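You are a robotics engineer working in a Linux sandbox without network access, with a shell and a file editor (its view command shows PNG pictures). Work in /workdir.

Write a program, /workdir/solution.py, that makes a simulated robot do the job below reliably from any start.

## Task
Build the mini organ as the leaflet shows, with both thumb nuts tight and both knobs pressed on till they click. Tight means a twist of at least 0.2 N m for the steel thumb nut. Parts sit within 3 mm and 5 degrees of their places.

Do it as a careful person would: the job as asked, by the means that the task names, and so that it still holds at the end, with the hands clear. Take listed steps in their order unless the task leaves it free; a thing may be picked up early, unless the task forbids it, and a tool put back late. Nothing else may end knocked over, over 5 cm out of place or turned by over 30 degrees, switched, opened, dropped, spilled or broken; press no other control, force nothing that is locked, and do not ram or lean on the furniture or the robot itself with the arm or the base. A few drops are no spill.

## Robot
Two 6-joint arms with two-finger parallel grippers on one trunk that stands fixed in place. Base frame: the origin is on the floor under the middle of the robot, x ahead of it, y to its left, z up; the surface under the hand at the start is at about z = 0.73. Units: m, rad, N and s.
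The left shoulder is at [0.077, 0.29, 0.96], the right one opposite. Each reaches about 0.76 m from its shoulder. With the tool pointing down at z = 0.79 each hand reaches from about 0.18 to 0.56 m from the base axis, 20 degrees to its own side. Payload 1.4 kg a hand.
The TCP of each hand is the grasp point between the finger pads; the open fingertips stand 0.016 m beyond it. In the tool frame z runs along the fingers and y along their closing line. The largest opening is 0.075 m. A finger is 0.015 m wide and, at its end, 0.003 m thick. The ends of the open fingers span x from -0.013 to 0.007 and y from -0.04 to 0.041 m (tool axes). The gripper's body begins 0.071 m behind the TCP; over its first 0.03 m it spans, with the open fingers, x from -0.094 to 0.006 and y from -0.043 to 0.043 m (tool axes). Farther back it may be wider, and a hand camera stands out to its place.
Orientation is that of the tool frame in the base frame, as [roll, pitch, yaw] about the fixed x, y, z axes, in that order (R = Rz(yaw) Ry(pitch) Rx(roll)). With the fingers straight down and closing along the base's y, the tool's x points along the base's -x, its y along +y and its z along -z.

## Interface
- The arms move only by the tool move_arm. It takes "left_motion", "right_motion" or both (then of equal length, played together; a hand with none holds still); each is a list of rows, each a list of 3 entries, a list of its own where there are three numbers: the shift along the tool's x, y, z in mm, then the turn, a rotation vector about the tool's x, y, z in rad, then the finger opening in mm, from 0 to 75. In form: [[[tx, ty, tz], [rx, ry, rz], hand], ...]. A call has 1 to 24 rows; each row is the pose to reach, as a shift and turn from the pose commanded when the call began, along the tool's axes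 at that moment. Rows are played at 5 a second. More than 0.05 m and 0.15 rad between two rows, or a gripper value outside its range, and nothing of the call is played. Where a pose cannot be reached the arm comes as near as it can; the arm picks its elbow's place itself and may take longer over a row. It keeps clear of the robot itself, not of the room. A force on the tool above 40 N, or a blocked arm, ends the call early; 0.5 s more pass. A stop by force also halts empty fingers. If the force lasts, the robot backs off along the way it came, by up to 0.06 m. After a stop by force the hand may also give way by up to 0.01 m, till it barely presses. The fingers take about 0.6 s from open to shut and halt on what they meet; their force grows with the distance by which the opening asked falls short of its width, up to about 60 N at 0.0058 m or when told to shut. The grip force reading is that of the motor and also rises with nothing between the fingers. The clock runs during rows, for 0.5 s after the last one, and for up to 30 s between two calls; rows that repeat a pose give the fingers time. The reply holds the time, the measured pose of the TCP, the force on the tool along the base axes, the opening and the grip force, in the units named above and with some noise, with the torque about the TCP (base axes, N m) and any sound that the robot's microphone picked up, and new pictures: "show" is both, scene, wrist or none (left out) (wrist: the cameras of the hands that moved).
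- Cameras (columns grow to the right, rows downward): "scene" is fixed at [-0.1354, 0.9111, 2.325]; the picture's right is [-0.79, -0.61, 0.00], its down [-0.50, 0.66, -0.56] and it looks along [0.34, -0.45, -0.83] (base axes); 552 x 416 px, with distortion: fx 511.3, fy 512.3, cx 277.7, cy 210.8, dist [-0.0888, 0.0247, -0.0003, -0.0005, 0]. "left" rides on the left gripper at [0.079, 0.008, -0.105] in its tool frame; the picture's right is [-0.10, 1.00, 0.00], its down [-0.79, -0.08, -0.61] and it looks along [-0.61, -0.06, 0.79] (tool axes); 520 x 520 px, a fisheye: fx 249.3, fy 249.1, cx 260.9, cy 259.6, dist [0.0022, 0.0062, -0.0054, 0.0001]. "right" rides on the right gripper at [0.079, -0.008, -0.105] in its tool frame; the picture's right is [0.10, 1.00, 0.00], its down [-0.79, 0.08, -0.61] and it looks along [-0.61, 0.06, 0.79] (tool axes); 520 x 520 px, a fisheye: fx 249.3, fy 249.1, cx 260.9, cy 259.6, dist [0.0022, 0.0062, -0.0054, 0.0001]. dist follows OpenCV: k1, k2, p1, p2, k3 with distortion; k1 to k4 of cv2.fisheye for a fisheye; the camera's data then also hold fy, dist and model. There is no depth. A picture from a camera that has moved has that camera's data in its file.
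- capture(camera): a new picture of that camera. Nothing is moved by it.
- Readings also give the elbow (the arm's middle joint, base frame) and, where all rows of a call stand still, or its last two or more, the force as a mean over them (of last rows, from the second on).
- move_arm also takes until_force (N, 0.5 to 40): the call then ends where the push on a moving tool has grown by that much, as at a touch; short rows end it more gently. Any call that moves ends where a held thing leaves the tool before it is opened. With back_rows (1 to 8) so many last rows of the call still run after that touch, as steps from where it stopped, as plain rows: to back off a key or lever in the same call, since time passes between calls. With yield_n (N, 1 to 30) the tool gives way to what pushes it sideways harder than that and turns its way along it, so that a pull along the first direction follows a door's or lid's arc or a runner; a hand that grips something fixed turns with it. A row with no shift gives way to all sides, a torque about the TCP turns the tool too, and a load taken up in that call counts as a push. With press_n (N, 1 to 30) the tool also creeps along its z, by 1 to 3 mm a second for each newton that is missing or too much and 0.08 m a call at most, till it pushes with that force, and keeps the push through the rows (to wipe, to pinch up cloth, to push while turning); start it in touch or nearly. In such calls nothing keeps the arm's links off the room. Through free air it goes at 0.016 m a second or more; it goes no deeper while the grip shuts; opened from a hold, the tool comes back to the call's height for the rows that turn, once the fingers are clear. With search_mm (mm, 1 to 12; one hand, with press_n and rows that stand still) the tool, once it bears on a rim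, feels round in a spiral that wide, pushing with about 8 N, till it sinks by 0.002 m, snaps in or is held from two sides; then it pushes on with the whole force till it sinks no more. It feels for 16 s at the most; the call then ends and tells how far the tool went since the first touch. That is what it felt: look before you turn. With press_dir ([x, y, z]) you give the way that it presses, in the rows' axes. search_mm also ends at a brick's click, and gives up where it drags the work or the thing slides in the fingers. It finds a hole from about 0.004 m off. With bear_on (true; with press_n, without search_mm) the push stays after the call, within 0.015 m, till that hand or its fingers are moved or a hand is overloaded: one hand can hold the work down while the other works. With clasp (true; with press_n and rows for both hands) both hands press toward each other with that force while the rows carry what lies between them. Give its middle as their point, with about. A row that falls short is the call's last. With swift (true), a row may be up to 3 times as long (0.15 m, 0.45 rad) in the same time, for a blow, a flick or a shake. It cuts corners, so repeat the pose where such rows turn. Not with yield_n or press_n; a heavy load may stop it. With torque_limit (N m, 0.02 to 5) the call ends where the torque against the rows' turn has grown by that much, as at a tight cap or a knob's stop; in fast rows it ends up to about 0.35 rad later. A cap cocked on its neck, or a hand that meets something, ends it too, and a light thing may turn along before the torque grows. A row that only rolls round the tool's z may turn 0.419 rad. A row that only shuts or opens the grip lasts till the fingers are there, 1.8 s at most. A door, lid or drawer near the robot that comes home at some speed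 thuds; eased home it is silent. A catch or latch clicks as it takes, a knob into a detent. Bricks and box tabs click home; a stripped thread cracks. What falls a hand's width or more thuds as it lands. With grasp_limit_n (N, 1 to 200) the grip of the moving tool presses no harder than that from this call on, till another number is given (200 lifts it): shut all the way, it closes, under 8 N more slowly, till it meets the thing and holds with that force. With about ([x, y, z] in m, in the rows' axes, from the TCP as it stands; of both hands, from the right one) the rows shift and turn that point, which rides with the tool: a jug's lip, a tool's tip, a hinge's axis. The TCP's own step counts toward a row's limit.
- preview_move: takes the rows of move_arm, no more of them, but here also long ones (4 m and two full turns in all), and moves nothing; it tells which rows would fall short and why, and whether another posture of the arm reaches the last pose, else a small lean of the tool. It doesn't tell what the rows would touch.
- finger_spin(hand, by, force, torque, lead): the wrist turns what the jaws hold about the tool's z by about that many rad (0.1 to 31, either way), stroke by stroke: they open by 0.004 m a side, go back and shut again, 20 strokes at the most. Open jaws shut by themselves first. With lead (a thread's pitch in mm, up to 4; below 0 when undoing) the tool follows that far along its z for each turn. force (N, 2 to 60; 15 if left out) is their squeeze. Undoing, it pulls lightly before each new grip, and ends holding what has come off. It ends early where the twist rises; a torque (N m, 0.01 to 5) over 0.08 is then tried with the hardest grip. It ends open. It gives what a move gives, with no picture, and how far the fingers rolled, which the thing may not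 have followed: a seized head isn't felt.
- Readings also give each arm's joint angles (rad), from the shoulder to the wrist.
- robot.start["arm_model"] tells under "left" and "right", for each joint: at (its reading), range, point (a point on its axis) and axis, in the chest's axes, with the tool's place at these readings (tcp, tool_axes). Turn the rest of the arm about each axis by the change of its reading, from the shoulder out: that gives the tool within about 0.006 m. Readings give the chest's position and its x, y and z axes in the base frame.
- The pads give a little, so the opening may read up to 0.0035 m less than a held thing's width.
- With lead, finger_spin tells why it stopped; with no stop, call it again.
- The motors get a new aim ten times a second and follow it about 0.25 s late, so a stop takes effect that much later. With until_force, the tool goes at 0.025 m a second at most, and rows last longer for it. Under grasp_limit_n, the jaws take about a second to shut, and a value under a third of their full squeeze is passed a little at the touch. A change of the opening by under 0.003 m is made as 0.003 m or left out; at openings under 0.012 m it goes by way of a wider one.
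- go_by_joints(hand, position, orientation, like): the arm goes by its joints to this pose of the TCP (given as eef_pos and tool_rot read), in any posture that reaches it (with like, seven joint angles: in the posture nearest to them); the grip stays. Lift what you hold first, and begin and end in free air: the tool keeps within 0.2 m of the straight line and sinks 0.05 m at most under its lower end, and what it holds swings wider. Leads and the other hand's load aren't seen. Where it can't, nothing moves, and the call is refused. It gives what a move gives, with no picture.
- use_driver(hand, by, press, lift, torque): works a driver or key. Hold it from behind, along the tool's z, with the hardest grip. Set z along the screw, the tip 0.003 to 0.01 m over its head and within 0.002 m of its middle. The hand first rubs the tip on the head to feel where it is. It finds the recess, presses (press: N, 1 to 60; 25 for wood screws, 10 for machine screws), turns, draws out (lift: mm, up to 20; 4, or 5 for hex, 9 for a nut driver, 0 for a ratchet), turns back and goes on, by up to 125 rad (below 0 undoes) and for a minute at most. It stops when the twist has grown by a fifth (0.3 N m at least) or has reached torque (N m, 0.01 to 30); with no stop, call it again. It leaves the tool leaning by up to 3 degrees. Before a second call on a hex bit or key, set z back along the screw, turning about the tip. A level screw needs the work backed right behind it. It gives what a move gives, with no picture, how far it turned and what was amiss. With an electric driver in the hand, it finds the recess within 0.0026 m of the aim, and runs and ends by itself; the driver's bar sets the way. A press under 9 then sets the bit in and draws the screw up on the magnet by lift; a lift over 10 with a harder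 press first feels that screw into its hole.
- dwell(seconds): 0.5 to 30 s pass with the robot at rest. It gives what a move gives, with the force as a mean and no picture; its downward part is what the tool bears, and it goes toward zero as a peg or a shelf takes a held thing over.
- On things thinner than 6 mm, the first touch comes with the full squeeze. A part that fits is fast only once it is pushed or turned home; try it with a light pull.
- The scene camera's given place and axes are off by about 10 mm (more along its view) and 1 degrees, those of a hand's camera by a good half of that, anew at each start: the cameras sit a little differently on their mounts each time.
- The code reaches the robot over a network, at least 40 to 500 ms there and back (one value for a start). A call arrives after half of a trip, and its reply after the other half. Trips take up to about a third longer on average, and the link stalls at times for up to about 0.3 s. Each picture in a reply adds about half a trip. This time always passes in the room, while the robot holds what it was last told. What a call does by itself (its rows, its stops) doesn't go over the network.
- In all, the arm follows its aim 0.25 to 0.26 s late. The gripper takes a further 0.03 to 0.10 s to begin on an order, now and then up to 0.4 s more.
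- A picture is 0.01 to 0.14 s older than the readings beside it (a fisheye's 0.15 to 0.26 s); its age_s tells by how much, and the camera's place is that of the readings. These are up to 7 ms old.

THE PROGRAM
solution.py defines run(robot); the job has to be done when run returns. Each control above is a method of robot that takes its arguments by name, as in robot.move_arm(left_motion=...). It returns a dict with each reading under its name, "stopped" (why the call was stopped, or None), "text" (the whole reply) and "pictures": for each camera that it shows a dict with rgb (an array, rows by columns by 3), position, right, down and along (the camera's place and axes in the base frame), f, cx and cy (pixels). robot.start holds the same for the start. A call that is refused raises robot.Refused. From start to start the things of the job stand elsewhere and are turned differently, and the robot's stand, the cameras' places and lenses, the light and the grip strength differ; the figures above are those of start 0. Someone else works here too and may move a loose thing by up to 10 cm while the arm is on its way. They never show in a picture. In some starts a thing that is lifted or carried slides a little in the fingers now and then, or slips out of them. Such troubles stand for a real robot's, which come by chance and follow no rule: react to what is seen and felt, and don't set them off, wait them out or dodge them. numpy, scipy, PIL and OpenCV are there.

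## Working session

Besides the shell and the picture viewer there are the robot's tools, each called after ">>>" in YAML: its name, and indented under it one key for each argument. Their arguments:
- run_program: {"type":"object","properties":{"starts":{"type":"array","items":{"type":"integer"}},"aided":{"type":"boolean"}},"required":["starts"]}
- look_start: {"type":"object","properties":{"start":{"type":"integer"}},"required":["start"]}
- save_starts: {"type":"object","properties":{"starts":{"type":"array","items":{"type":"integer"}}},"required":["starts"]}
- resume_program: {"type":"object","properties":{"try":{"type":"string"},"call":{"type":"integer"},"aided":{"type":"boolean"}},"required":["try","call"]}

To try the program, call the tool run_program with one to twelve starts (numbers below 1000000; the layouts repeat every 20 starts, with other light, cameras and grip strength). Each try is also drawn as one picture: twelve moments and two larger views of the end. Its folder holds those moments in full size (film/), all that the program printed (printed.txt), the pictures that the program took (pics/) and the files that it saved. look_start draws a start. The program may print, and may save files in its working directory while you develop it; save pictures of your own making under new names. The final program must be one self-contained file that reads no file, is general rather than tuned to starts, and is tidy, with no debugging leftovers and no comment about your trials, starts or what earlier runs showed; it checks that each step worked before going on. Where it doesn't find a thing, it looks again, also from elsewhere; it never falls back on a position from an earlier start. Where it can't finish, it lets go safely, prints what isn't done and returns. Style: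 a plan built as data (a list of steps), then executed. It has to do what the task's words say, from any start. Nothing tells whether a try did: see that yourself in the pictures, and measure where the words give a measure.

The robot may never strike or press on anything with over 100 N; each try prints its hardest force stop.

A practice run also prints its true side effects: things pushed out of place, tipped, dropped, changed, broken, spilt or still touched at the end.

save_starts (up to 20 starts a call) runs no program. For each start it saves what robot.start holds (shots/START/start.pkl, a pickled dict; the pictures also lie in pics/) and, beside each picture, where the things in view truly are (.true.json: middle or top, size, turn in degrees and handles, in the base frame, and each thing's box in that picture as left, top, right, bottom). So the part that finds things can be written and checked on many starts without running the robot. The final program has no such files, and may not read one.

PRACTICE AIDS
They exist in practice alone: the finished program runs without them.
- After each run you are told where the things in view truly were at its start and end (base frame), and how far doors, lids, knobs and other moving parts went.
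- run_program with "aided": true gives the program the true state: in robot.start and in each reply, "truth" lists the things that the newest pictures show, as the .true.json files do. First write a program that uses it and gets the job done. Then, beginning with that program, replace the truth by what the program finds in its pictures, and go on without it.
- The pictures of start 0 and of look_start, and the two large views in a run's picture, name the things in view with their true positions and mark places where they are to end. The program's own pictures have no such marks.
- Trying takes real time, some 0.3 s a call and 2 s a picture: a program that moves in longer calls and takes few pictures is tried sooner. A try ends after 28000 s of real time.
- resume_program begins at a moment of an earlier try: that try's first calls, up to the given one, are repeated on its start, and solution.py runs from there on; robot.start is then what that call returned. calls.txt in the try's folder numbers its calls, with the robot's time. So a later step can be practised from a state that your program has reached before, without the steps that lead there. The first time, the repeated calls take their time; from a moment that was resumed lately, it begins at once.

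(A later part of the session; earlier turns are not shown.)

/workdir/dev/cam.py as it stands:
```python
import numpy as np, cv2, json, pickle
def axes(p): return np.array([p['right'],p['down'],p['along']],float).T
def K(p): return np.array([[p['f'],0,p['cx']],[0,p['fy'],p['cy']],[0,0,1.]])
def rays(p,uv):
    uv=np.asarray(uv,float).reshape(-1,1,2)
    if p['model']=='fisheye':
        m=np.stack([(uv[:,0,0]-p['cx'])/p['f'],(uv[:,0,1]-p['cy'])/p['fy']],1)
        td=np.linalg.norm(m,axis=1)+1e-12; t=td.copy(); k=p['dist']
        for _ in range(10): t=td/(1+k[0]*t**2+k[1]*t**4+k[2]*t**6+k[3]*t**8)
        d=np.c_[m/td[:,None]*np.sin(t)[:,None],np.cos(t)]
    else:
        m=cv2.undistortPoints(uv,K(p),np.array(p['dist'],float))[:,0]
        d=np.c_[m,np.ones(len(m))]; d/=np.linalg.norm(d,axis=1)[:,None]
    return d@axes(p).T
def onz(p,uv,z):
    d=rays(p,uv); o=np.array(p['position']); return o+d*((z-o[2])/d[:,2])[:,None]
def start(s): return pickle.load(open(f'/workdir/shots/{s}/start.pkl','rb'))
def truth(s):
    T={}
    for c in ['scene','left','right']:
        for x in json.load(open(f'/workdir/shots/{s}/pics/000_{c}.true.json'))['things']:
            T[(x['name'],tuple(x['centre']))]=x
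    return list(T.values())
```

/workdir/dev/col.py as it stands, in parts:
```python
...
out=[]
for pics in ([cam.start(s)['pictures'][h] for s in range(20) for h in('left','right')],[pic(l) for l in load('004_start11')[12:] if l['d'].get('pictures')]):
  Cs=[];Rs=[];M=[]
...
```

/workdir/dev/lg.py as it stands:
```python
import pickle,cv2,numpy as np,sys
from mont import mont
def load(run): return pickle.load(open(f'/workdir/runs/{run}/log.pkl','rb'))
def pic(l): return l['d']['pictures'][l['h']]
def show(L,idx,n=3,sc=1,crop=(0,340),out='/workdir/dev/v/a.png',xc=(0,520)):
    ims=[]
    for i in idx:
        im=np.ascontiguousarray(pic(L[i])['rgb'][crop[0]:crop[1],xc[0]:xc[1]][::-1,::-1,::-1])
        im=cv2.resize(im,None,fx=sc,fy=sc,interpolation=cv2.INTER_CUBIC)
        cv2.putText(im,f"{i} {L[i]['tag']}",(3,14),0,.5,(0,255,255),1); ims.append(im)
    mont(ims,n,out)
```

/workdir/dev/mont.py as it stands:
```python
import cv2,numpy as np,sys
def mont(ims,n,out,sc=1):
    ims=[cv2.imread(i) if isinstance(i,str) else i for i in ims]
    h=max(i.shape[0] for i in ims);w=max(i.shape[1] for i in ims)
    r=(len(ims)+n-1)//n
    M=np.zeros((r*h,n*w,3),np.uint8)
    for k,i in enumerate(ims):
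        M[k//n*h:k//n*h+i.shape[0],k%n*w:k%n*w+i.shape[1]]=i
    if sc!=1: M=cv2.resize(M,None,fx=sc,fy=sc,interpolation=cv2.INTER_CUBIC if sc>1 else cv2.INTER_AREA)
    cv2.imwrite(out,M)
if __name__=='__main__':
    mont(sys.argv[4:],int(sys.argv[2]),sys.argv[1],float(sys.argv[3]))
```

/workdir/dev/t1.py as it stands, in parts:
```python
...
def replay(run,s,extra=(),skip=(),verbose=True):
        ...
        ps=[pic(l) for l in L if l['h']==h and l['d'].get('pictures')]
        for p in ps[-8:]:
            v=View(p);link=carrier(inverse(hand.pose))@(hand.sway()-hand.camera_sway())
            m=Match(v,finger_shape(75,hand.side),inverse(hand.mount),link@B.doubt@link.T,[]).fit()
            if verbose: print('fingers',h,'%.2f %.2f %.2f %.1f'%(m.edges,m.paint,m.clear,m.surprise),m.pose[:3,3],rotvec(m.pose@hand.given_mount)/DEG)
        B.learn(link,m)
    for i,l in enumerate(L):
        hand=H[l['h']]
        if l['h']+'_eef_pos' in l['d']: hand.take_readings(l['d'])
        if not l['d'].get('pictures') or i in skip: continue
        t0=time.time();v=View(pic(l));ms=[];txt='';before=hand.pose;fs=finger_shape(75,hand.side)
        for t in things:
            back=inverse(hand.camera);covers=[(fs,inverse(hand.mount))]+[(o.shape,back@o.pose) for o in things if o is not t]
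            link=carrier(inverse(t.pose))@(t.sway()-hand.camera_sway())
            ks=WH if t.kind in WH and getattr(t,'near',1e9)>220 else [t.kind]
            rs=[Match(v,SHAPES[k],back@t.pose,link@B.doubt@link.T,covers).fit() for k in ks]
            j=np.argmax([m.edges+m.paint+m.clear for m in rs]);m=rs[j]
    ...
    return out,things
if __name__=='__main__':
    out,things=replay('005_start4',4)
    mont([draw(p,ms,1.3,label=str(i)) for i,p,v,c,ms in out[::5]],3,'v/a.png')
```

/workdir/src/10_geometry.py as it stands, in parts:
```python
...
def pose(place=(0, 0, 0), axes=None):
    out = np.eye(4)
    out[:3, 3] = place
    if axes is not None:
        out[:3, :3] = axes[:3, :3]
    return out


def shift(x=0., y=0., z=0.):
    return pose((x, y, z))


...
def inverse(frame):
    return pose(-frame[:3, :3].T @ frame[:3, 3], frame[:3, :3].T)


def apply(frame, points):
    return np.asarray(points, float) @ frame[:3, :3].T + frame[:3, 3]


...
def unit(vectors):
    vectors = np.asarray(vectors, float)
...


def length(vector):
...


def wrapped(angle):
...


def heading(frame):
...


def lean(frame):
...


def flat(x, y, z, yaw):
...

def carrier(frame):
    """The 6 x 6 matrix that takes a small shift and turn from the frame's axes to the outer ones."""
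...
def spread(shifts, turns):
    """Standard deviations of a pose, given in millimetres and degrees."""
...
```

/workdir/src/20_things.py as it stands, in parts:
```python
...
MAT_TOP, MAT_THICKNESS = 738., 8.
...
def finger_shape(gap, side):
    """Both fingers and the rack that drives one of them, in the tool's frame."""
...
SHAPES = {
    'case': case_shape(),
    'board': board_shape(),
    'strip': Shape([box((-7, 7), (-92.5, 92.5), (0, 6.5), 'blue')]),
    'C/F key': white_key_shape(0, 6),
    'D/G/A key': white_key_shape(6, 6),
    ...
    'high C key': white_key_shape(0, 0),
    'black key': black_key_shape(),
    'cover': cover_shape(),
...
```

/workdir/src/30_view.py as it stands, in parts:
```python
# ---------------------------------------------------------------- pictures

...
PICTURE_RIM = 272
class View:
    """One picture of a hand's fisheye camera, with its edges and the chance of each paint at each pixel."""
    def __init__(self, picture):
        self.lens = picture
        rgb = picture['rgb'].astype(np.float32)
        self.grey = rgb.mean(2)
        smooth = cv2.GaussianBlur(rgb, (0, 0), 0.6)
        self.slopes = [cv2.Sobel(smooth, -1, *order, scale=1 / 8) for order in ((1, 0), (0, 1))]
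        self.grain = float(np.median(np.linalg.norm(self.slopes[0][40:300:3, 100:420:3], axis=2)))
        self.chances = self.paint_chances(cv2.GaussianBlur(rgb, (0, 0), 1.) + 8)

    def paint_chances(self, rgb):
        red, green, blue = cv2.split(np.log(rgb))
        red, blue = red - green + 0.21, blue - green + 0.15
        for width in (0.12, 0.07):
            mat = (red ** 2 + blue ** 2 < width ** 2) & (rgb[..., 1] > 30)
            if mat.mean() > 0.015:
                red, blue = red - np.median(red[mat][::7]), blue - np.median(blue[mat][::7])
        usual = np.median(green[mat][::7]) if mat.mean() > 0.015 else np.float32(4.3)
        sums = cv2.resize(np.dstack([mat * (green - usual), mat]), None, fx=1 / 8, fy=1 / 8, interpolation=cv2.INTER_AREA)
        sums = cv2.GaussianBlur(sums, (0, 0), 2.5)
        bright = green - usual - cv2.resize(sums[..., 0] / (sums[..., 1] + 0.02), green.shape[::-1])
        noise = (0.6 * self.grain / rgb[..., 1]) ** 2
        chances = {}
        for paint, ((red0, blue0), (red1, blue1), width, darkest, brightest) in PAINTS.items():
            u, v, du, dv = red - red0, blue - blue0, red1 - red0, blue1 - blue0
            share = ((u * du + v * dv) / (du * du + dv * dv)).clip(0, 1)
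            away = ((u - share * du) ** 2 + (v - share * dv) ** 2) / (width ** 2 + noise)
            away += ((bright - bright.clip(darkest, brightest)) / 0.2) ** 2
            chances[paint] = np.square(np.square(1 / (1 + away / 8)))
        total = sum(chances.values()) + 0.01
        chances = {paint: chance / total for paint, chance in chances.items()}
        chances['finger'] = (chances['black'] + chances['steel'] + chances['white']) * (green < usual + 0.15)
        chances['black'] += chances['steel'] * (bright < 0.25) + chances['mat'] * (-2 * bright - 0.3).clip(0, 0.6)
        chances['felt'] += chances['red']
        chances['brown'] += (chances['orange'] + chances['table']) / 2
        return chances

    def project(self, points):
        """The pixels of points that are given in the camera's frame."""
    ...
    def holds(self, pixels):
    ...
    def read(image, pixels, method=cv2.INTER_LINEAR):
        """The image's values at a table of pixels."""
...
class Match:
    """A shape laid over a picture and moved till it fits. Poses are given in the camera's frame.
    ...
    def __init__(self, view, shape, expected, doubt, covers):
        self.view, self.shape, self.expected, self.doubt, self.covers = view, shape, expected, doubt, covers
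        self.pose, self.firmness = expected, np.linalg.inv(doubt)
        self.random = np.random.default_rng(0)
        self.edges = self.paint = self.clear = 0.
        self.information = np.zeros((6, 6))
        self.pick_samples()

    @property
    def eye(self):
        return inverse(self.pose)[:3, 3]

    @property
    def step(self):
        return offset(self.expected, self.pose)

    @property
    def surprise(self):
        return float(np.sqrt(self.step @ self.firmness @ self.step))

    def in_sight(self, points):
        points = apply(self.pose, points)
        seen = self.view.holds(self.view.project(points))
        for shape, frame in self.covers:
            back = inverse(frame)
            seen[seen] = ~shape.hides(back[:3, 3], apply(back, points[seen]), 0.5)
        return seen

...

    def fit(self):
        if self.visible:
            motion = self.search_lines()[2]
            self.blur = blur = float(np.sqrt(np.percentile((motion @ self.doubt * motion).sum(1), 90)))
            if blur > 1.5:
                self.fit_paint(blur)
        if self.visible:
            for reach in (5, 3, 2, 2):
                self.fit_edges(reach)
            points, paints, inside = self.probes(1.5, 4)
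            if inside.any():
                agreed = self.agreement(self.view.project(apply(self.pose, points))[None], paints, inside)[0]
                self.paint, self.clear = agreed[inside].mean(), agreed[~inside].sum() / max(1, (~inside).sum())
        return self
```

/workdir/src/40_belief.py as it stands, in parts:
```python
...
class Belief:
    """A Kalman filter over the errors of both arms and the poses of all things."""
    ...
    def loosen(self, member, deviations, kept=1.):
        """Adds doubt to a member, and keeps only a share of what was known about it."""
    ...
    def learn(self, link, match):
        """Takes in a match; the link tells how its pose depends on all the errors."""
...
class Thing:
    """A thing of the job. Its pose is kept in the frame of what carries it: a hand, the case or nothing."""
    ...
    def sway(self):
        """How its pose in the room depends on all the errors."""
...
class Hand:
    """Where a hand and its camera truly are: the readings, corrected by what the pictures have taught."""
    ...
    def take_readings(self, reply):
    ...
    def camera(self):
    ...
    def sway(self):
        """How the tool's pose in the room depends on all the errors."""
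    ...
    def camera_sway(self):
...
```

View /workdir/dev/v/a.png

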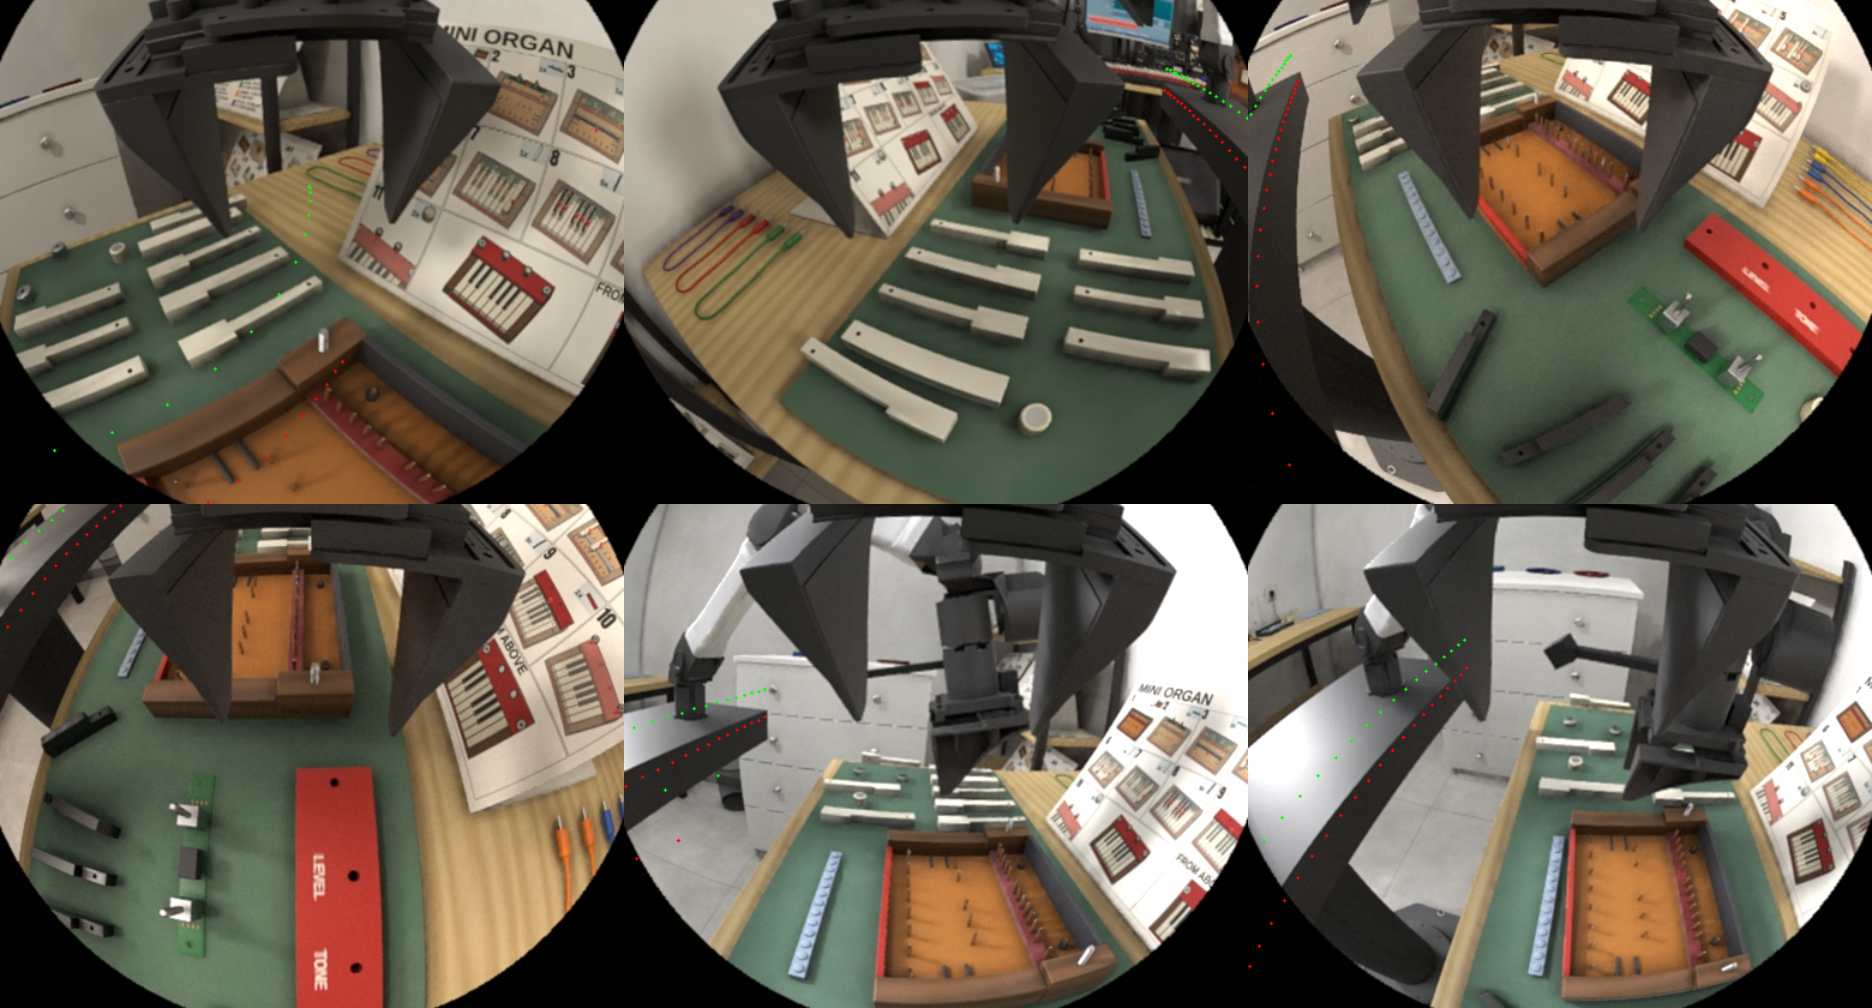

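```bash
cd /workdir && python - <<'E'
p='/workdir/src/30_view.py';s=open(p).read()
s=s.replace("""        smooth = cv2.GaussianBlur(rgb, (0, 0), 0.6)
""","""        smooth = cv2.GaussianBlur(2.5 * rgb - 1.5 * self.grey[..., None], (0, 0), 0.6)
""")
s=s.replace("""        chances['felt'] += chances['red']
""","""        chances['felt'] += chances['red']
        chances['pale'] = chances['white'] + chances['steel']
""")
s=s.replace("self.edges = self.paint = self.clear = 0.","self.edges = self.paint = self.clear = self.holes = 0.")
s=s.replace("""    def in_sight(self, points):""","""    @property
    def score(self):
        return self.edges + 0.5 * self.paint + 0.5 * self.clear + 0.15 * self.holes

    def in_sight(self, points):""")
s=s.replace("""    def fit(self):
""","""    def hole_darkness(self):
        \"\"\"How plainly (0 to 1) the holes are darker than their rims; a half if none is in sight.\"\"\"
        found = []
        for solid in self.shape.solids:
            middle = solid.corners.mean(0)
            if solid.paint == 'hole' and unit(self.eye - middle)[2] > 0.2 and self.in_sight([middle])[0]:
                points = np.vstack([middle, middle + 1.8 * (solid.corners - middle)])
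                greys = self.view.read(self.view.grey, self.view.project(apply(self.pose, points))[None])[0]
                found.append(np.clip(4 - 4 * greys[0] / (np.median(greys[1:]) + 1), 0, 1))
        return np.mean(found) if found else 0.5

    def fit(self):
""")
s=s.replace("""max(1, (~inside).sum())
""","""max(1, (~inside).sum())
            self.holes = self.hole_darkness()
""")
open(p,'w').write(s)
p='/workdir/src/20_things.py';s=open(p).read()
s=s.rstrip()+'''
WHITE_KEYS = ('C/F key', 'D/G/A key', 'E/B key', 'high C key')
ROUND = ('nut', 'knob')

# How things are first noticed: the kinds that look alike, a paint, the heights at which it shows, the
# x and y ranges that it fills, and how far outside of these it should be absent.
PATCHES = [
    (('case',), 'orange', (12,), (-84, 35), (-92, 92), 35),
    (('cover',), 'red', (2, 12), (-28, 28), (-116, 116), 8),
    (WHITE_KEYS, 'pale', (5, 16), (-68, 68), (-4, 4), 11),
    (('strip',), 'blue', (6,), (-5, 5), (-90, 90), 9),
    (('board',), 'green', (1,), (-9, 9), (-73, 73), 7),
    (('black key',), 'black', (22,), (-44, 44), (-3, 3), 10),
    (ROUND, 'pale', (12,), (-6, 6), (-6, 6), 11),
]


'''
open(p,'w').write(s)
E
cat > src/50_scene.py <<'E'
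# ---------------------------------------------------------------- the scene

class Mat:
    """The outline of the mat, gathered from all pictures."""

    CELL = 4.

    def __init__(self):
        self.cells = np.dstack(np.meshgrid(np.arange(0, 900, self.CELL), np.arange(-800, 800, self.CELL), MAT_TOP))
        self.votes = np.zeros(self.cells.shape[:2])
        self.frame, self.half = None, None

    def add(self, view, camera, trust):
        points = apply(inverse(camera), self.cells)
        pixels = view.project(points)
        vote = view.read(view.chances['mat'], pixels) - view.read(view.chances['table'] + 0.2 * view.chances['pale'], pixels)
        self.votes += (vote - 0.1) * view.holds(pixels) * trust * (camera[2, 3] - MAT_TOP) / (points ** 2).sum(2) ** 1.5
        solid = cv2.morphologyEx((self.votes > 0).astype(np.uint8), cv2.MORPH_OPEN, np.ones((3, 3), np.uint8))
        count, labels, stats, _ = cv2.connectedComponentsWithStats(solid)
        large = 1 + np.flatnonzero(stats[1:, cv2.CC_STAT_AREA] > 400)
        if len(large):
            middle, size, angle = cv2.minAreaRect(self.cells[np.isin(labels, large), :2].astype(np.float32))
            self.frame, self.half = flat(*middle, MAT_TOP, angle * DEG), np.array(size) / 2

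    def inside(self, points):
        """How far the points lie inside the outline."""
        return (self.half - abs(apply(inverse(self.frame), points)[..., :2])).min(-1)

    def outward(self, point):
        """The direction from the point to the nearest edge."""
        local = apply(inverse(self.frame), point)[:2]
        axis = np.argmin(self.half - abs(local))
        return self.frame[:3, axis] * np.sign(local[axis])


class Scene:
    """The things that have been found, kept up to date from the pictures."""

    FLAT = spread((4, 4, 0.3), (0.3, 0.3, 4))

    def __init__(self, belief):
        self.belief, self.mat, self.things = belief, Mat(), []

    @property
    def case(self):
        return next((thing for thing in self.things if thing.kind == 'case'), None)

    def loose(self, kind=None):
        return [thing for thing in self.things if not thing.parent and thing.kind != 'case' and kind in (None, thing.kind)]

    def restings(self, kind, frame, unusual):
        """The ways in which a thing may lie near a level frame: (pose, its deviations)."""
        shape, place = SHAPES[kind], frame[:3, 3]

        def lowered(axes, floor):
            turned = shape.corners @ axes.T
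            middle = axes @ (shape.low + shape.high) / 2
            return pose((place[0] - middle[0], place[1] - middle[1], floor - turned[:, 2].min()), axes)

        inside = 99 if kind == 'case' else self.mat.inside(place)
        floors = [MAT_TOP] * int(inside > -6) + [MAT_TOP - MAT_THICKNESS] * int(inside < 0)
        along = 0 if kind.endswith('key') else 1
        for flip in (0,) if kind in ('strip', 'board', *ROUND) else (0, np.pi):
            axes = frame[:3, :3] @ rot(flip * UP)
            if not unusual:
                yield from ((lowered(axes, floor), self.FLAT) for floor in floors)
                continue
            if inside < 12:
                wobble = spread(3, (12, 12, 1) if kind in ROUND else np.where(np.arange(3) == along, 10, 3))
                for angle in (7, 25, 45):
                    tipped = rot(np.cross(UP, self.mat.outward(place)) * angle * DEG) @ axes
                    if kind in ROUND or abs(tipped[2, along]) < 0.25:
                        yield lowered(tipped, MAT_TOP - MAT_THICKNESS), wobble
            if kind.endswith('key') or kind == 'strip':
                for angle, floor in itertools.product((90, -90, 180), floors):
                    yield lowered(axes @ rot(np.eye(3)[along] * angle * DEG), floor), spread(3, 3)


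class Look:
    """All that is learnt from one picture."""

    def __init__(self, scene, hand, picture):
        self.scene, self.belief, self.hand, self.view = scene, scene.belief, hand, View(picture)
        self.fingers = finger_shape(hand.gap, hand.side)
        self.matches = {}

    def covers(self, but):
        back = inverse(self.hand.camera)
        return [(self.fingers, inverse(self.hand.mount))] + [
            (thing.shape, back @ thing.pose) for thing in self.scene.things if thing is not but]

    def match(self, shape, frame, sway, deviations, covers):
        link = carrier(inverse(frame)) @ (sway - self.hand.camera_sway())
        doubt = link @ self.belief.doubt @ link.T + np.diag(deviations ** 2)
        return Match(self.view, shape, inverse(self.hand.camera) @ frame, doubt, covers).fit(), link

    def follow_fingers(self):
        match, link = self.match(self.fingers, self.hand.pose, self.hand.sway(), spread(0.5, 0.5), [])
        if match.edges > 0.45 and match.paint > 0.75 and match.clear > 0.6:
            self.belief.learn(link, match)
        return match

    @staticmethod
    def believable(kind, match):
        edges, paint = {'black key': (0.35, 0.55), 'case': (0.45, 0.5), 'nut': (0.55, 0.35)}.get(kind, (0.5, 0.5))
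        return match.visible and match.edges > edges and match.paint > paint and match.surprise < 5

    def follow(self, thing, slips=(spread((5, 5, 0.3), (0.3, 0.3, 4)),)):
        """Looks for a thing where it is expected, then as if it had slipped. None if it is out of sight."""
        covers = self.covers(thing)
        for slip in (np.zeros(6), *slips):
            match, link = self.match(thing.shape, thing.pose, thing.sway(), np.hypot(slip, spread(0.1, 0.05)), covers)
            if not match.visible and not slip.any():
                return None
            self.matches.setdefault(thing, match)
            if self.believable(thing.kind, match):
                self.belief.loosen(thing, slip)
                self.belief.learn(link, match)
                self.matches[thing] = match
                return True
        return False

    def follow_all(self, within=420):
        """Follows the case and the loose things, and forgets those that are plainly gone."""
        eye = self.hand.camera[:3, 3]
        if self.scene.case:
            self.follow(self.scene.case)
        for thing in sorted(self.scene.loose(), key=lambda thing: length(thing.pose[:3, 3] - eye)):
            if length(thing.pose[:3, 3] - eye) < within and self.follow(thing) is False and self.matches[thing].shown > 0.8:
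                self.scene.things.remove(thing)

    def identify(self, kinds, frame, but=None):
        """The best of all kinds and ways to lie at a place: (score, kind, pose, deviations, match)."""
        covers, best = self.covers(but), (0, None, None, None, None)
        for unusual in (False, True):
            for kind in kinds:
                for resting, deviations in self.scene.restings(kind, frame, unusual):
                    match = self.match(SHAPES[kind], resting, 0, deviations, covers)[0]
                    if self.believable(kind, match) and match.clear > 0.55 and match.score - 0.08 * unusual > best[0]:
                        best = (match.score - 0.08 * unusual, kind, resting, deviations, match)
            if best[0] > 1.7 and (kinds == ('case',) or self.scene.mat.inside(frame[:3, 3]) > 12):
                break
        return best

    def unexplained(self):
        """A mask of the pixels that show neither the fingers nor a thing already found."""
        mask = np.zeros(self.view.grey.shape, np.float32)
        cv2.circle(mask, (round(self.view.lens['cx']), round(self.view.lens['cy'])), PICTURE_RIM, 1, -1)
        for shape, frame in self.covers(None):
            points = apply(frame, shape.points)
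            pixels = self.view.project(points).round().astype(np.int32)
            for number in np.unique(shape.owner[points[:, 2] > 0]):
                outline = cv2.convexHull(pixels[(shape.owner == number) & (points[:, 2] > 0)])
                cv2.fillConvexPoly(mask, outline, 0)
        return cv2.erode(mask, np.ones((3, 3), np.uint8))

    def patches(self, free, paint, heights, xs, ys, margin, anywhere):
        """Level frames at which a patch of a paint lies, the likeliest first."""
        cell, size = 2., 400
        corner = self.hand.camera[:2, 3] + 80 * self.hand.camera[:2, 2] - cell * size / 2
        cells = np.dstack(np.meshgrid(*(corner[:, None] + cell * np.arange(size)), MAT_TOP)).astype(np.float32)
        tables = [cv2.resize(self.view.project(apply(inverse(self.hand.camera), cells[2::5, 2::5] + height * UP)), (size, size))
                  for height in heights]
        seen = np.min([self.view.read(free, pixels) for pixels in tables], axis=0)
        painted = np.min([self.view.read(self.view.chances[paint], pixels) for pixels in tables], axis=0) * seen
        half = np.array([np.ptp(xs), np.ptp(ys)]) / 2
        stride = int(np.clip(half.min() / 8, 1, 4))
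        spots = np.argwhere(cv2.blur(painted, (int(half.min()) * 2 - 3,) * 2)[::stride, ::stride] > 0.25) * stride
        spots = spots[anywhere or self.scene.mat.inside(cells[tuple(spots.T)]) > -40].reshape(-1, 2)
        if not len(spots):
            return
        filled = np.array(list(itertools.product(*(np.linspace(-h, h, int(np.clip(h / 5, 3, 14))) for h in half))))
        rim = np.array([p for p in itertools.product(*(np.linspace(-h, h, int(np.clip(h / 8, 3, 10))) for h in half + margin))
                        if (abs(np.array(p)) > half + margin - 0.1).sum() == 1])
        yaws = np.arange(0, np.pi, max(5 * DEG, 8 / half.max()))
        ends = abs(rim[:, half.argmax()]) > half.max()

        def mean_at(image, points, yaw):
            steps = np.round(points @ rot(yaw * UP)[:2, :2].T / cell).astype(int) @ (1, size)
            return image.take(steps[:, None] + spots @ (size, 1), mode='clip').mean(0)

        guessed = painted + 0.3 * (1 - seen)
        scores = np.array([mean_at(guessed, filled, yaw) - 0.8 * mean_at(painted, rim[~ends], yaw)
                           - 0.2 * mean_at(painted, rim[ends], yaw) for yaw in yaws])
        yaws, scores, places = yaws[scores.argmax(0)], scores.max(0), cells[tuple(spots.T)]
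        for _ in range(10):
            best = scores.argmax()
            if scores[best] < (0.3 if paint == 'green' else 0.45):
                return
            frame = flat(*places[best], yaws[best])
            yield frame
            scores[(abs(apply(inverse(frame), places)[:, :2]) < half + margin + 3).all(1)] = 0

    def discover(self):
        """Adds the things that the picture shows and that are not yet known."""
        for kinds, paint, heights, xs, ys, margin in PATCHES:
            is_case = kinds == ('case',)
            if is_case == bool(self.scene.case):
                continue
            for frame in self.patches(self.unexplained(), paint, heights, xs, ys, margin, is_case):
                options = [self.identify(kinds, frame @ shift(x)) for x in {np.mean(xs), -np.mean(xs)}]
                score, kind, resting, deviations, match = max(options, key=lambda option: option[0])
                if score > 1.25 and match.shown > (0.35 if is_case else 0.7):
                    self.adopt(kind, resting, deviations, match)
                    if is_case:
                        break

    def adopt(self, kind, resting, deviations, match):
        thing = Thing(self.belief, kind, resting, deviations)
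        self.scene.things.append(thing)
        self.belief.learn(carrier(inverse(resting)) @ (thing.sway() - self.hand.camera_sway()), match)
        self.matches[thing] = match
        return thing


E
cat > dev/t2.py <<'E'
from core import *
def report(sc,s):
    T=cam.truth(s);used=set();txt=''
    for t in sc.things:
        c=apply(t.pose,(t.shape.low+t.shape.high)/2);d=[length(c-np.array(x['centre'])*1000) for x in T];j=int(np.argmin(d))
        if d[j]<12:
            used.add(j);dy=wrapped(heading(t.pose)-(T[j]['yaw']+90)*DEG)/DEG
            if t.kind in('strip','board'): dy=(dy+90)%180-90
            if d[j]>5 or abs(dy)>3 or abs(lean(t.pose)/DEG-T[j]['tilt'])>4: txt+=' [%s off %.1f yaw %.0f tilt %.0f/%d]'%(t.kind,d[j],dy,lean(t.pose)/DEG,T[j]['tilt'])
        else: txt+=' (%s %d %d %d y%d t%d)'%(t.kind,*t.pose[:3,3],heading(t.pose)/DEG,lean(t.pose)/DEG)
    print(s,''.join(str(sum(t.kind==k for t in sc.things)) for k in SHAPES),txt,'missing',[(T[j]['name'][6:11],T[j]['centre'][:2]) for j in range(len(T)) if j not in used])
def replay(run,s,skip=(),verbose=True):
    L=load(run);st=cam.start(s);B=Belief();H={h:Hand(B,st,h) for h in('left','right')};sc=Scene(B);out=[]
    for i,l in enumerate([dict(h=h,d=st) for h in H]+L,-2):
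        hand=H[l['h']]
        if l['h']+'_eef_pos' in l['d']: hand.take_readings(l['d'])
        if not l['d'].get('pictures') or i in skip: continue
        t0=time.time();before=list(sc.things);k=Look(sc,hand,pic(l));k.follow_fingers();k.follow_all();t1=time.time();sc.mat.add(k.view,hand.camera,1 if i>0 else .1);k.discover()
        f=lambda t:'%s %d/%d/%d/%d d%d'%(t.kind[:5],*(100*getattr(k.matches[t],a) for a in('edges','paint','clear','holes')),length(k.matches[t].eye))
        if verbose and before!=sc.things: print(i,l['h'][0],'%.1f %.1f'%(t1-t0,time.time()-t1),'+',[f(t) for t in sc.things if t not in before],'-',[f(t) for t in before if t not in sc.things])
        out.append((i,pic(l),k,hand.camera))
    report(sc,s);print('mat',sc.mat.frame[:2,3],sc.mat.half,heading(sc.mat.frame)/DEG)
    return out,sc
if __name__=='__main__':
    replay('005_start4',4)
    replay('004_start11',11,(13,14))
E
cd dev && python t2.py
```

```text
-1 r 0.1 9.5 + ['case 61/75/98/50 d456', 'C/F k 81/70/96/89 d502', 'D/G/A 71/72/89/32 d565', 'E/B k 74/78/92/50 d590', 'D/G/A 74/74/89/68 d539', 'C/F k 65/55/82/50 d407', 'E/B k 65/69/76/50 d487', 'strip 88/95/99/50 d413', 'board 73/79/94/50 d428', 'black 65/84/78/100 d370', 'black 64/81/87/100 d396', 'black 51/86/73/0 d383', 'black 72/84/91/78 d415', 'black 70/83/89/100 d458', 'black 59/66/72/50 d372', 'knob 73/71/95/50 d489', 'knob 73/81/75/50 d495'] - []
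0 l 0.2 5.7 + ['high  92/75/92/50 d234', 'D/G/A 79/80/78/100 d252', 'E/B k 83/78/96/100 d274', 'knob 54/75/69/50 d230', 'nut 66/75/75/0 d268', 'knob 67/80/89/50 d355', 'knob 60/77/80/50 d347', 'knob 64/66/68/50 d327'] - []
1 l 0.4 3.3 + ['E/B k 85/80/91/100 d258', 'E/B k 70/65/80/50 d279', 'nut 59/81/94/100 d268'] - ['knob 45/72/58/50 d378']
2 l 0.4 3.1 + ['C/F k 72/60/86/50 d315', 'knob 60/81/65/50 d403', 'knob 63/58/77/50 d353'] - ['knob 28/64/76/50 d305']
3 l 0.4 6.5 + [] - ['knob 63/43/95/50 d404']
4 l 0.4 5.8 + ['high  71/62/85/50 d367', 'D/G/A 74/56/77/50 d376', 'knob 65/64/71/50 d400', 'knob 62/78/63/50 d410', 'knob 71/80/73/50 d388'] - ['knob 25/82/67/50 d393', 'C/F k 43/59/77/50 d361']
5 l 0.4 1.8 + ['knob 59/75/83/50 d243', 'knob 74/65/96/50 d459', 'knob 75/85/74/50 d387'] - ['knob 7/5/96/50 d289', 'knob 30/71/50/50 d389', 'knob 37/76/78/50 d396']
6 l 0.3 4.5 + ['C/F k 62/64/82/50 d369', 'knob 56/82/90/50 d456'] - ['high  47/62/77/50 d382', 'knob 15/28/84/50 d387']
7 l 0.3 0.6 + ['cover 90/95/99/100 d439', 'knob 75/59/89/50 d417', 'knob 78/62/61/50 d444'] - []
8 l 0.5 5.1 + ['D/G/A 53/78/76/50 d556', 'D/G/A 67/66/87/50 d406', 'C/F k 54/66/79/50 d451', 'knob 64/64/70/50 d461'] - ['knob 64/41/95/50 d414', 'C/F k 45/66/72/50 d408']
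9 l 0.5 2.9 + ['C/F k 68/52/83/50 d344', 'knob 79/61/92/50 d317', 'knob 85/50/96/50 d396'] - ['knob 3/45/62/50 d372']
10 l 0.6 2.6 + ['knob 76/64/90/50 d426'] - ['E/B k 26/46/73/50 d389', 'knob 19/10/94/50 d402', 'knob 30/6/81/50 d349', 'knob 78/45/89/50 d343']
11 l 0.4 6.0 + ['knob 78/75/85/50 d260', 'knob 56/74/90/50 d386'] - ['E/B k 13/37/67/50 d314', 'D/G/A 27/12/84/100 d391', 'C/F k 60/28/91/50 d418', 'knob 14/13/82/50 d306']
12 l 0.5 2.6 + ['C/F k 71/64/85/50 d360', 'knob 57/79/74/50 d377', 'knob 79/84/71/50 d390'] - ['D/G/A 43/64/73/50 d366', 'C/F k 20/49/77/50 d386']
13 l 0.4 1.5 + ['high  71/63/82/50 d355'] - ['C/F k 34/65/71/50 d360', 'knob 23/79/60/50 d355']
15 r 0.4 5.3 + ['high  63/55/82/50 d365', 'knob 78/69/67/50 d351', 'knob 59/55/78/50 d521', 'knob 62/71/88/50 d472'] - ['D/G/A 39/63/77/50 d362', 'knob 15/48/57/50 d319']
16 r 0.5 3.1 + ['knob 56/77/71/50 d410'] - ['black 32/50/58/50 d272', 'knob 5/50/52/50 d309', 'knob 4/17/86/50 d256']
17 r 0.5 4.7 + ['knob 71/64/71/50 d440', 'knob 67/77/86/50 d399', 'knob 80/69/62/50 d410', 'knob 68/62/59/50 d426'] - ['knob 61/73/73/50 d423', 'knob 21/51/58/50 d396', 'knob 31/50/61/50 d424']
18 r 0.7 2.9 + ['knob 70/66/67/50 d384', 'knob 73/52/64/50 d534', 'knob 71/56/60/50 d398'] - ['knob 29/69/58/50 d408', 'knob 11/57/44/50 d391']
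19 r 0.3 2.8 + ['knob 64/69/69/50 d408'] - ['knob 28/61/55/50 d389', 'knob 43/57/60/50 d411']
20 r 0.3 2.0 + ['D/G/A 61/60/82/50 d495', 'knob 60/51/81/50 d556', 'knob 68/53/84/50 d579'] - ['knob 22/45/69/50 d372', 'knob 24/47/72/50 d362']
21 r 0.4 4.1 + ['knob 74/70/62/50 d418'] - ['C/F k 27/40/81/50 d290', 'knob 26/0/98/50 d403']
22 r 0.6 5.5 + ['high  66/59/81/50 d302', 'knob 75/58/68/50 d317', 'knob 71/50/95/50 d400'] - ['knob 62/46/94/50 d396', 'high  12/52/66/50 d296', 'knob 38/48/69/50 d325']
23 r 0.4 6.8 + ['E/B k 63/53/87/50 d246', 'C/F k 58/54/86/50 d464', 'knob 71/68/67/50 d475', 'knob 79/54/60/50 d334'] - ['knob 20/1/97/50 d340']
24 r 0.5 2.9 + ['knob 54/73/76/50 d423', 'knob 77/68/86/50 d417'] - []
25 r 0.5 4.0 + ['D/G/A 70/51/91/50 d430', 'knob 69/52/71/50 d334', 'knob 92/55/57/50 d327'] - ['knob 30/36/87/50 d373', 'high  39/50/86/50 d414', 'knob 46/49/65/50 d355', 'high  15/53/71/50 d343', 'knob 31/51/60/50 d331']
26 r 0.5 2.6 + ['C/F k 70/62/83/50 d371', 'knob 85/51/65/50 d296'] - ['black 52/50/78/100 d311', 'knob 54/36/58/50 d298', 'C/F k 14/20/80/50 d409', 'knob 50/46/57/50 d274']
27 r 0.3 6.4 + ['C/F k 60/56/78/50 d292', 'black 75/89/68/49 d226', 'black 76/89/71/50 d250', 'knob 56/54/90/50 d442'] - ['E/B k 47/26/73/50 d209', 'knob 34/56/70/50 d339', 'C/F k 12/7/93/50 d373']
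28 r 0.4 3.2 + ['black 69/65/86/50 d293', 'knob 55/62/79/50 d392', 'knob 58/54/86/50 d409', 'knob 73/53/80/50 d448'] - ['knob 50/46/68/50 d371', 'knob 65/40/68/50 d352']
4 111253171214  (case 435 -16 735 y1 t0) (C/F key 306 161 738 y2 t0) (D/G/A key 481 166 737 y2 t0) (E/B key 480 221 754 y0 t178) (D/G/A key 304 217 738 y1 t0) (strip 287 7 737 y0 t0) (board 409 -262 737 y1 t0) [black key off 10.8 yaw 2 tilt 0/0] [black key off 10.7 yaw 1 tilt 0/0] [black key off 10.7 yaw 1 tilt 1/0] [black key off 11.8 yaw 2 tilt 0/0] (high C key 478 333 753 y-178 t177) (D/G/A key 479 277 737 y2 t0) (E/B key 502 370 738 y0 t0) (nut 288 404 733 y155 t20) (E/B key 303 274 738 y0 t0) (nut 238 332 738 y151 t0) (knob 606 167 739 y74 t41) (cover 518 -301 737 y1 t1) (knob 379 345 738 y152 t0) (knob 181 313 737 y83 t57) (knob 598 181 735 y0 t38) (D/G/A key 192 -2 739 y-87 t47) (knob 194 87 743 y142 t46) (knob 192 115 741 y81 t48) (knob 618 -148 736 y145 t41) (knob 436 -392 738 y76 t0) (knob 614 -169 741 y81 t37) (knob 615 -170 741 y0 t35) (D/G/A key 602 121 738 y93 t49) (C/F key 200 -404 740 y89 t51) (black key 424 -493 731 y1 t4) (black key 481 -498 726 y-178 t13) (knob 194 -169 738 y82 t52) (black key 298 -291 765 y0 t179) (knob 201 -219 740 y80 t41) (knob 193 -197 733 y145 t41) (knob 610 19 738 y127 t64) missing [('rgan ', [0.438, -0.031]), ('white', [0.489, 0.206]), ('white', [0.313, 0.206]), ('white', [0.514, 0.355]), ('white', [0.313, 0.15]), ('white', [0.489, 0.261]), ('white', [0.489, 0.15]), ('white', [0.313, 0.263]), ('white', [0.489, 0.318]), ('black', [0.289, -0.302]), ('t str', [0.29, -0.005]), ('r cir', [0.406, -0.276])]
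mat [396.04 -19.91] [179.81 437.93] 1.3322198390960693
-2 l 0.1 3.9 + ['case 73/83/99/50 d410', 'cover 72/89/99/100 d594', 'E/B k 96/79/98/100 d395', 'C/F k 77/81/91/100 d362', 'D/G/A 86/80/95/100 d374', 'D/G/A 82/82/91/100 d415', 'high  90/82/95/100 d468', 'D/G/A 84/76/94/100 d444', 'E/B k 80/82/92/100 d497', 'C/F k 68/77/94/50 d426', 'strip 98/93/99/50 d362', 'board 68/78/96/50 d531', 'black 70/88/67/100 d409', 'black 81/88/69/100 d537', 'knob 82/55/94/50 d432', 'knob 74/58/91/50 d529', 'nut 77/38/97/16 d487', 'nut 66/55/99/100 d458', 'knob 60/52/85/50 d481'] - []
-1 r 0.2 4.9 + ['black 51/81/65/100 d385', 'black 54/72/76/22 d470'] - []
0 r 0.2 3.5 + ['high  66/67/77/50 d335', 'black 59/71/64/50 d312', 'black 58/60/74/50 d360'] - []
2 l 0.4 8.8 + ['black 76/88/74/50 d490'] - ['E/B k 14/49/56/2 d406', 'C/F k 12/42/59/0 d381', 'D/G/A 10/41/59/100 d393']
3 l 0.2 8.6 + ['C/F k 55/70/70/50 d410', 'D/G/A 58/80/66/50 d478'] - ['strip 2/0/99/50 d419']
5 l 0.3 8.9 + [] - ['black 21/8/92/10 d375']
6 l 0.3 9.0 + ['D/G/A 80/78/75/50 d458'] - ['C/F k 17/51/64/50 d394']
7 l 0.3 10.1 + ['D/G/A 65/74/59/50 d401', 'black 63/76/89/50 d450'] - ['D/G/A 12/64/34/50 d408']
8 l 0.4 10.6 + [] - ['nut 4/47/50/2 d413', 'D/G/A 19/71/66/50 d379', 'D/G/A 15/8/85/50 d359']
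9 l 0.2 9.8 + [] - ['knob 11/47/51/50 d394']
12 l 0.2 0.6 + ['knob 59/84/86/50 d322'] - []
15 l 0.2 3.7 + ['high  59/76/75/50 d282', 'knob 78/80/88/50 d236'] - ['knob 49/80/72/50 d292']
16 l 0.3 5.4 + ['high  59/79/73/50 d318', 'high  66/78/81/50 d280', 'knob 77/66/79/50 d253', 'knob 73/57/76/50 d259', 'knob 66/69/78/50 d263'] - ['high  43/77/60/50 d318', 'knob 41/80/66/50 d282']
18 l 0.4 2.3 + ['E/B k 54/73/72/50 d241', 'knob 76/54/89/50 d242', 'knob 83/54/83/50 d255'] - ['high  27/59/65/50 d240', 'knob 43/42/78/50 d238', 'knob 42/43/79/50 d250', 'knob 47/43/64/50 d258']
19 l 0.3 3.7 + ['C/F k 54/77/74/50 d287', 'knob 69/69/70/50 d303', 'knob 59/84/67/50 d252'] - ['E/B k 38/79/65/50 d283']
21 l 0.3 0.9 + ['knob 72/55/78/50 d261', 'knob 62/85/89/50 d219'] - ['high  31/55/57/50 d213', 'C/F k 31/59/69/50 d223', 'knob 48/48/58/50 d233']
22 l 0.3 4.9 + ['C/F k 64/76/76/50 d273', 'knob 64/75/73/50 d356', 'knob 70/82/77/50 d261', 'knob 51/79/71/50 d269'] - ['knob 43/75/68/50 d297']
23 l 0.5 3.0 + ['black 56/63/81/50 d455', 'knob 71/86/79/50 d314'] - ['knob 34/78/45/50 d338']
24 l 0.5 2.6 + ['knob 53/69/80/50 d314'] - ['C/F k 29/59/60/50 d242', 'knob 15/58/62/50 d309']
25 l 0.5 2.4 + ['black 38/77/93/86 d518', 'knob 64/65/75/50 d288', 'knob 67/61/56/50 d235'] - ['nut 8/0/99/50 d388', 'black 4/0/99/50 d386', 'knob 34/70/75/50 d358']
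26 l 0.3 3.9 + ['black 56/72/81/13 d430'] - ['knob 44/51/75/50 d252']
27 l 0.4 10.4 + ['D/G/A 56/61/79/50 d230', 'C/F k 73/87/74/50 d333', 'E/B k 66/61/80/50 d451', 'black 49/61/91/14 d442', 'nut 60/50/95/3 d351'] - []
28 l 0.4 5.7 + ['high  54/68/91/0 d334', 'C/F k 62/75/84/50 d442', 'high  61/75/64/50 d320', 'black 58/84/81/50 d433'] - ['knob 27/45/70/50 d288', 'nut 37/27/80/1 d299']
29 l 0.5 6.3 + ['high  70/61/83/50 d264', 'high  66/62/91/50 d360', 'strip 82/76/97/50 d308', 'nut 62/46/99/3 d327'] - ['knob 40/35/51/50 d294', 'C/F k 29/45/66/50 d300', 'high  17/30/65/9 d350', 'high  30/36/91/50 d362']
30 l 0.4 6.8 + ['high  62/69/81/50 d424', 'high  75/67/72/50 d383'] - ['knob 42/73/57/50 d391', 'knob 17/36/62/50 d333', 'high  15/64/45/100 d394', 'nut 34/47/67/3 d407']
31 l 0.6 2.8 + ['C/F k 87/66/98/100 d303', 'D/G/A 85/71/94/100 d344', 'E/B k 71/65/87/100 d389', 'knob 66/70/80/50 d281', 'knob 61/57/81/50 d477', 'knob 65/64/80/50 d479'] - ['knob 45/55/56/50 d285', 'D/G/A 11/43/53/0 d276', 'high  14/50/51/50 d385']
32 l 0.5 1.0 + ['knob 73/81/79/50 d346', 'knob 63/75/81/50 d364'] - ['knob 35/68/65/50 d320']
33 l 0.4 3.9 + ['black 58/55/78/50 d403'] - ['knob 5/83/60/50 d318']
34 l 0.4 1.2 + ['knob 73/76/89/50 d372', 'knob 79/62/89/50 d354', 'knob 53/74/69/50 d339', 'knob 59/55/85/50 d378'] - ['black 0/8/88/50 d370', 'knob 28/1/97/50 d328']
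35 l 0.4 1.8 + ['knob 69/79/73/50 d300', 'knob 66/84/80/50 d225'] - ['knob 23/70/76/50 d267']
36 l 0.5 2.9 + ['D/G/A 58/78/80/50 d226', 'knob 69/82/71/50 d171', 'knob 75/51/57/50 d307'] - ['black 25/10/91/50 d289', 'knob 22/73/45/50 d198', 'knob 32/82/31/50 d202']
37 l 0.4 1.2 + ['knob 63/60/73/50 d228'] - ['knob 55/41/79/50 d217', 'knob 20/57/56/50 d244', 'D/G/A 26/55/58/50 d298', 'knob 24/65/71/50 d230']
38 l 0.3 2.1 + ['knob 55/72/69/50 d224', 'knob 62/85/76/50 d201', 'knob 66/81/69/50 d231'] - ['knob 21/74/35/50 d205']
39 l 0.4 1.3 + ['knob 64/69/74/50 d404'] - ['knob 30/38/63/50 d198', 'knob 26/84/74/50 d278', 'knob 10/18/77/50 d209']
40 l 0.4 2.9 + ['high  77/79/74/50 d303', 'knob 56/71/67/50 d146', 'knob 50/82/70/50 d241'] - []
41 l 0.5 3.6 + ['C/F k 71/51/85/50 d164'] - ['black 7/4/92/50 d235', 'knob 15/5/99/50 d181', 'knob 0/0/82/50 d417', 'knob 32/63/42/50 d183']
42 l 0.8 3.7 + ['D/G/A 69/78/71/50 d331'] - ['knob 33/86/35/50 d324', 'C/F k 39/62/73/50 d307']
43 l 0.4 6.0 + ['D/G/A 59/75/63/50 d302', 'E/B k 66/84/66/50 d314', 'black 55/81/64/50 d344', 'knob 79/75/59/50 d322'] - ['D/G/A 37/73/62/50 d322']
44 l 0.5 2.1 + ['knob 63/77/63/50 d465'] - ['knob 10/26/77/50 d183']
45 l 0.5 4.9 + ['C/F k 65/78/55/50 d282'] - ['black 19/20/68/50 d319']
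46 l 0.4 3.3 + ['C/F k 67/80/56/50 d290'] - ['C/F k 19/55/40/50 d323']
47 l 0.4 6.3 + ['knob 72/71/88/50 d316', 'nut 63/70/99/100 d327'] - ['knob 24/32/75/50 d336']
48 r 0.5 0.7 + ['black 70/69/73/50 d292'] - ['high  30/43/71/74 d286', 'knob 22/74/71/50 d385', 'knob 11/0/95/50 d386']
50 r 0.5 4.2 + ['knob 64/59/75/50 d233', 'knob 78/59/83/50 d218'] - ['black 12/3/97/1 d328']
51 r 0.4 1.9 + ['knob 64/81/68/50 d282', 'knob 66/83/76/50 d382'] - []
52 r 0.7 4.0 + ['high  56/79/67/50 d339', 'knob 56/80/68/50 d253'] - ['knob 42/73/60/50 d141', 'knob 41/79/35/50 d269', 'knob 32/57/26/50 d371']
53 r 0.8 5.1 + ['knob 82/83/78/50 d312', 'knob 52/65/82/50 d181'] - ['black 13/8/94/50 d294', 'knob 37/82/38/50 d315']
54 r 0.7 3.3 + ['C/F k 71/50/60/50 d503', 'knob 71/80/66/50 d368', 'knob 73/73/72/50 d336'] - ['knob 26/25/62/50 d321']
55 r 0.7 4.6 + ['high  65/72/80/50 d346'] - ['black 63/30/49/0 d176', 'black 0/86/16/18 d413', 'C/F k 15/3/85/50 d391', 'black 8/87/21/50 d394', 'knob 58/39/92/50 d298']
56 r 0.4 6.6 + ['high  68/86/84/1 d401', 'black 57/75/70/100 d265', 'knob 63/74/77/50 d248', 'knob 69/86/55/50 d493'] - ['high  39/56/78/50 d405']
57 r 0.6 10.0 + ['black 45/69/63/100 d370'] - []
58 r 0.6 8.2 + ['black 52/72/73/48 d304', 'black 61/85/63/100 d383'] - ['black 21/50/76/50 d323']
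60 r 0.6 8.2 + ['high  59/75/73/50 d438'] - ['black 25/55/66/100 d131', 'knob 44/51/85/50 d244']
61 r 0.3 5.5 + ['black 46/67/70/100 d142', 'knob 52/55/85/50 d255'] - []
63 r 0.5 7.0 + ['black 61/94/68/50 d481', 'black 64/94/57/50 d531', 'black 61/85/65/87 d441'] - ['E/B k 1/4/95/50 d326', 'black 3/38/62/26 d323', 'black 2/75/28/0 d383']
64 l 0.5 1.7 + ['black 68/89/68/100 d257', 'knob 65/81/74/50 d550'] - ['high  60/6/93/50 d191']
65 l 0.6 1.4 + [] - ['C/F k 8/7/91/50 d177']
11 1113436101112  [case off 9.6 yaw 0 tilt 0/0] (cover 469 -156 737 y0 t1) [D/G/A key off 9.1 yaw 0 tilt 0/0] [high C key off 8.7 yaw 0 tilt 0/0] [D/G/A key off 9.2 yaw -0 tilt 0/0] [E/B key off 8.8 yaw 1 tilt 1/0] [C/F key off 9.1 yaw 1 tilt 1/0] [board off 9.8 yaw 0 tilt 0/0] [black key off 9.4 yaw 1 tilt 0/0] (high C key 246 -352 742 y0 t172) (black key 237 -289 756 y-136 t176) (knob 582 276 732 y75 t41) (knob 578 277 734 y75 t36) [strip off 8.1 yaw 1 tilt 0/0] [C/F key off 7.6 yaw -0 tilt 0/0] [D/G/A key off 7.8 yaw 0 tilt 1/0] [E/B key off 7.8 yaw 1 tilt 0/0] (knob 579 279 733 y78 t37) (high C key 581 271 733 y106 t34) (D/G/A key 471 577 738 y179 t27) (E/B key 567 339 747 y177 t14) (knob 465 609 736 y-1 t23) (C/F key 420 660 729 y31 t14) (knob 188 495 738 y152 t0) (nut 266 542 738 y152 t0) (knob 570 28 736 y79 t34) (knob 573 14 735 y78 t34) (high C key 582 116 729 y-96 t37) (knob 586 1 727 y77 t31) (knob 573 -24 735 y78 t31) (high C key 634 -66 738 y-7 t19) [black key off 10.5 yaw -0 tilt 1/0] (knob 608 179 743 y71 t47) (black key 333 -336 737 y-72 t0) (black key 338 -433 738 y115 t0) (high C key 610 -37 736 y-167 t8) [black key off 9.6 yaw 1 tilt 0/0] (knob 407 -90 738 y153 t0) (black key 366 -419 743 y108 t89) (black key 387 -481 748 y108 t89) (black key 364 -356 738 y-68 t0) [black key off 8.1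 yaw -1 tilt 1/0] (knob 559 569 744 y85 t22) missing [('black', [0.227, -0.29])]
mat [273.34 -75.42] [290.31 725.58] 3.5763344764709473
```

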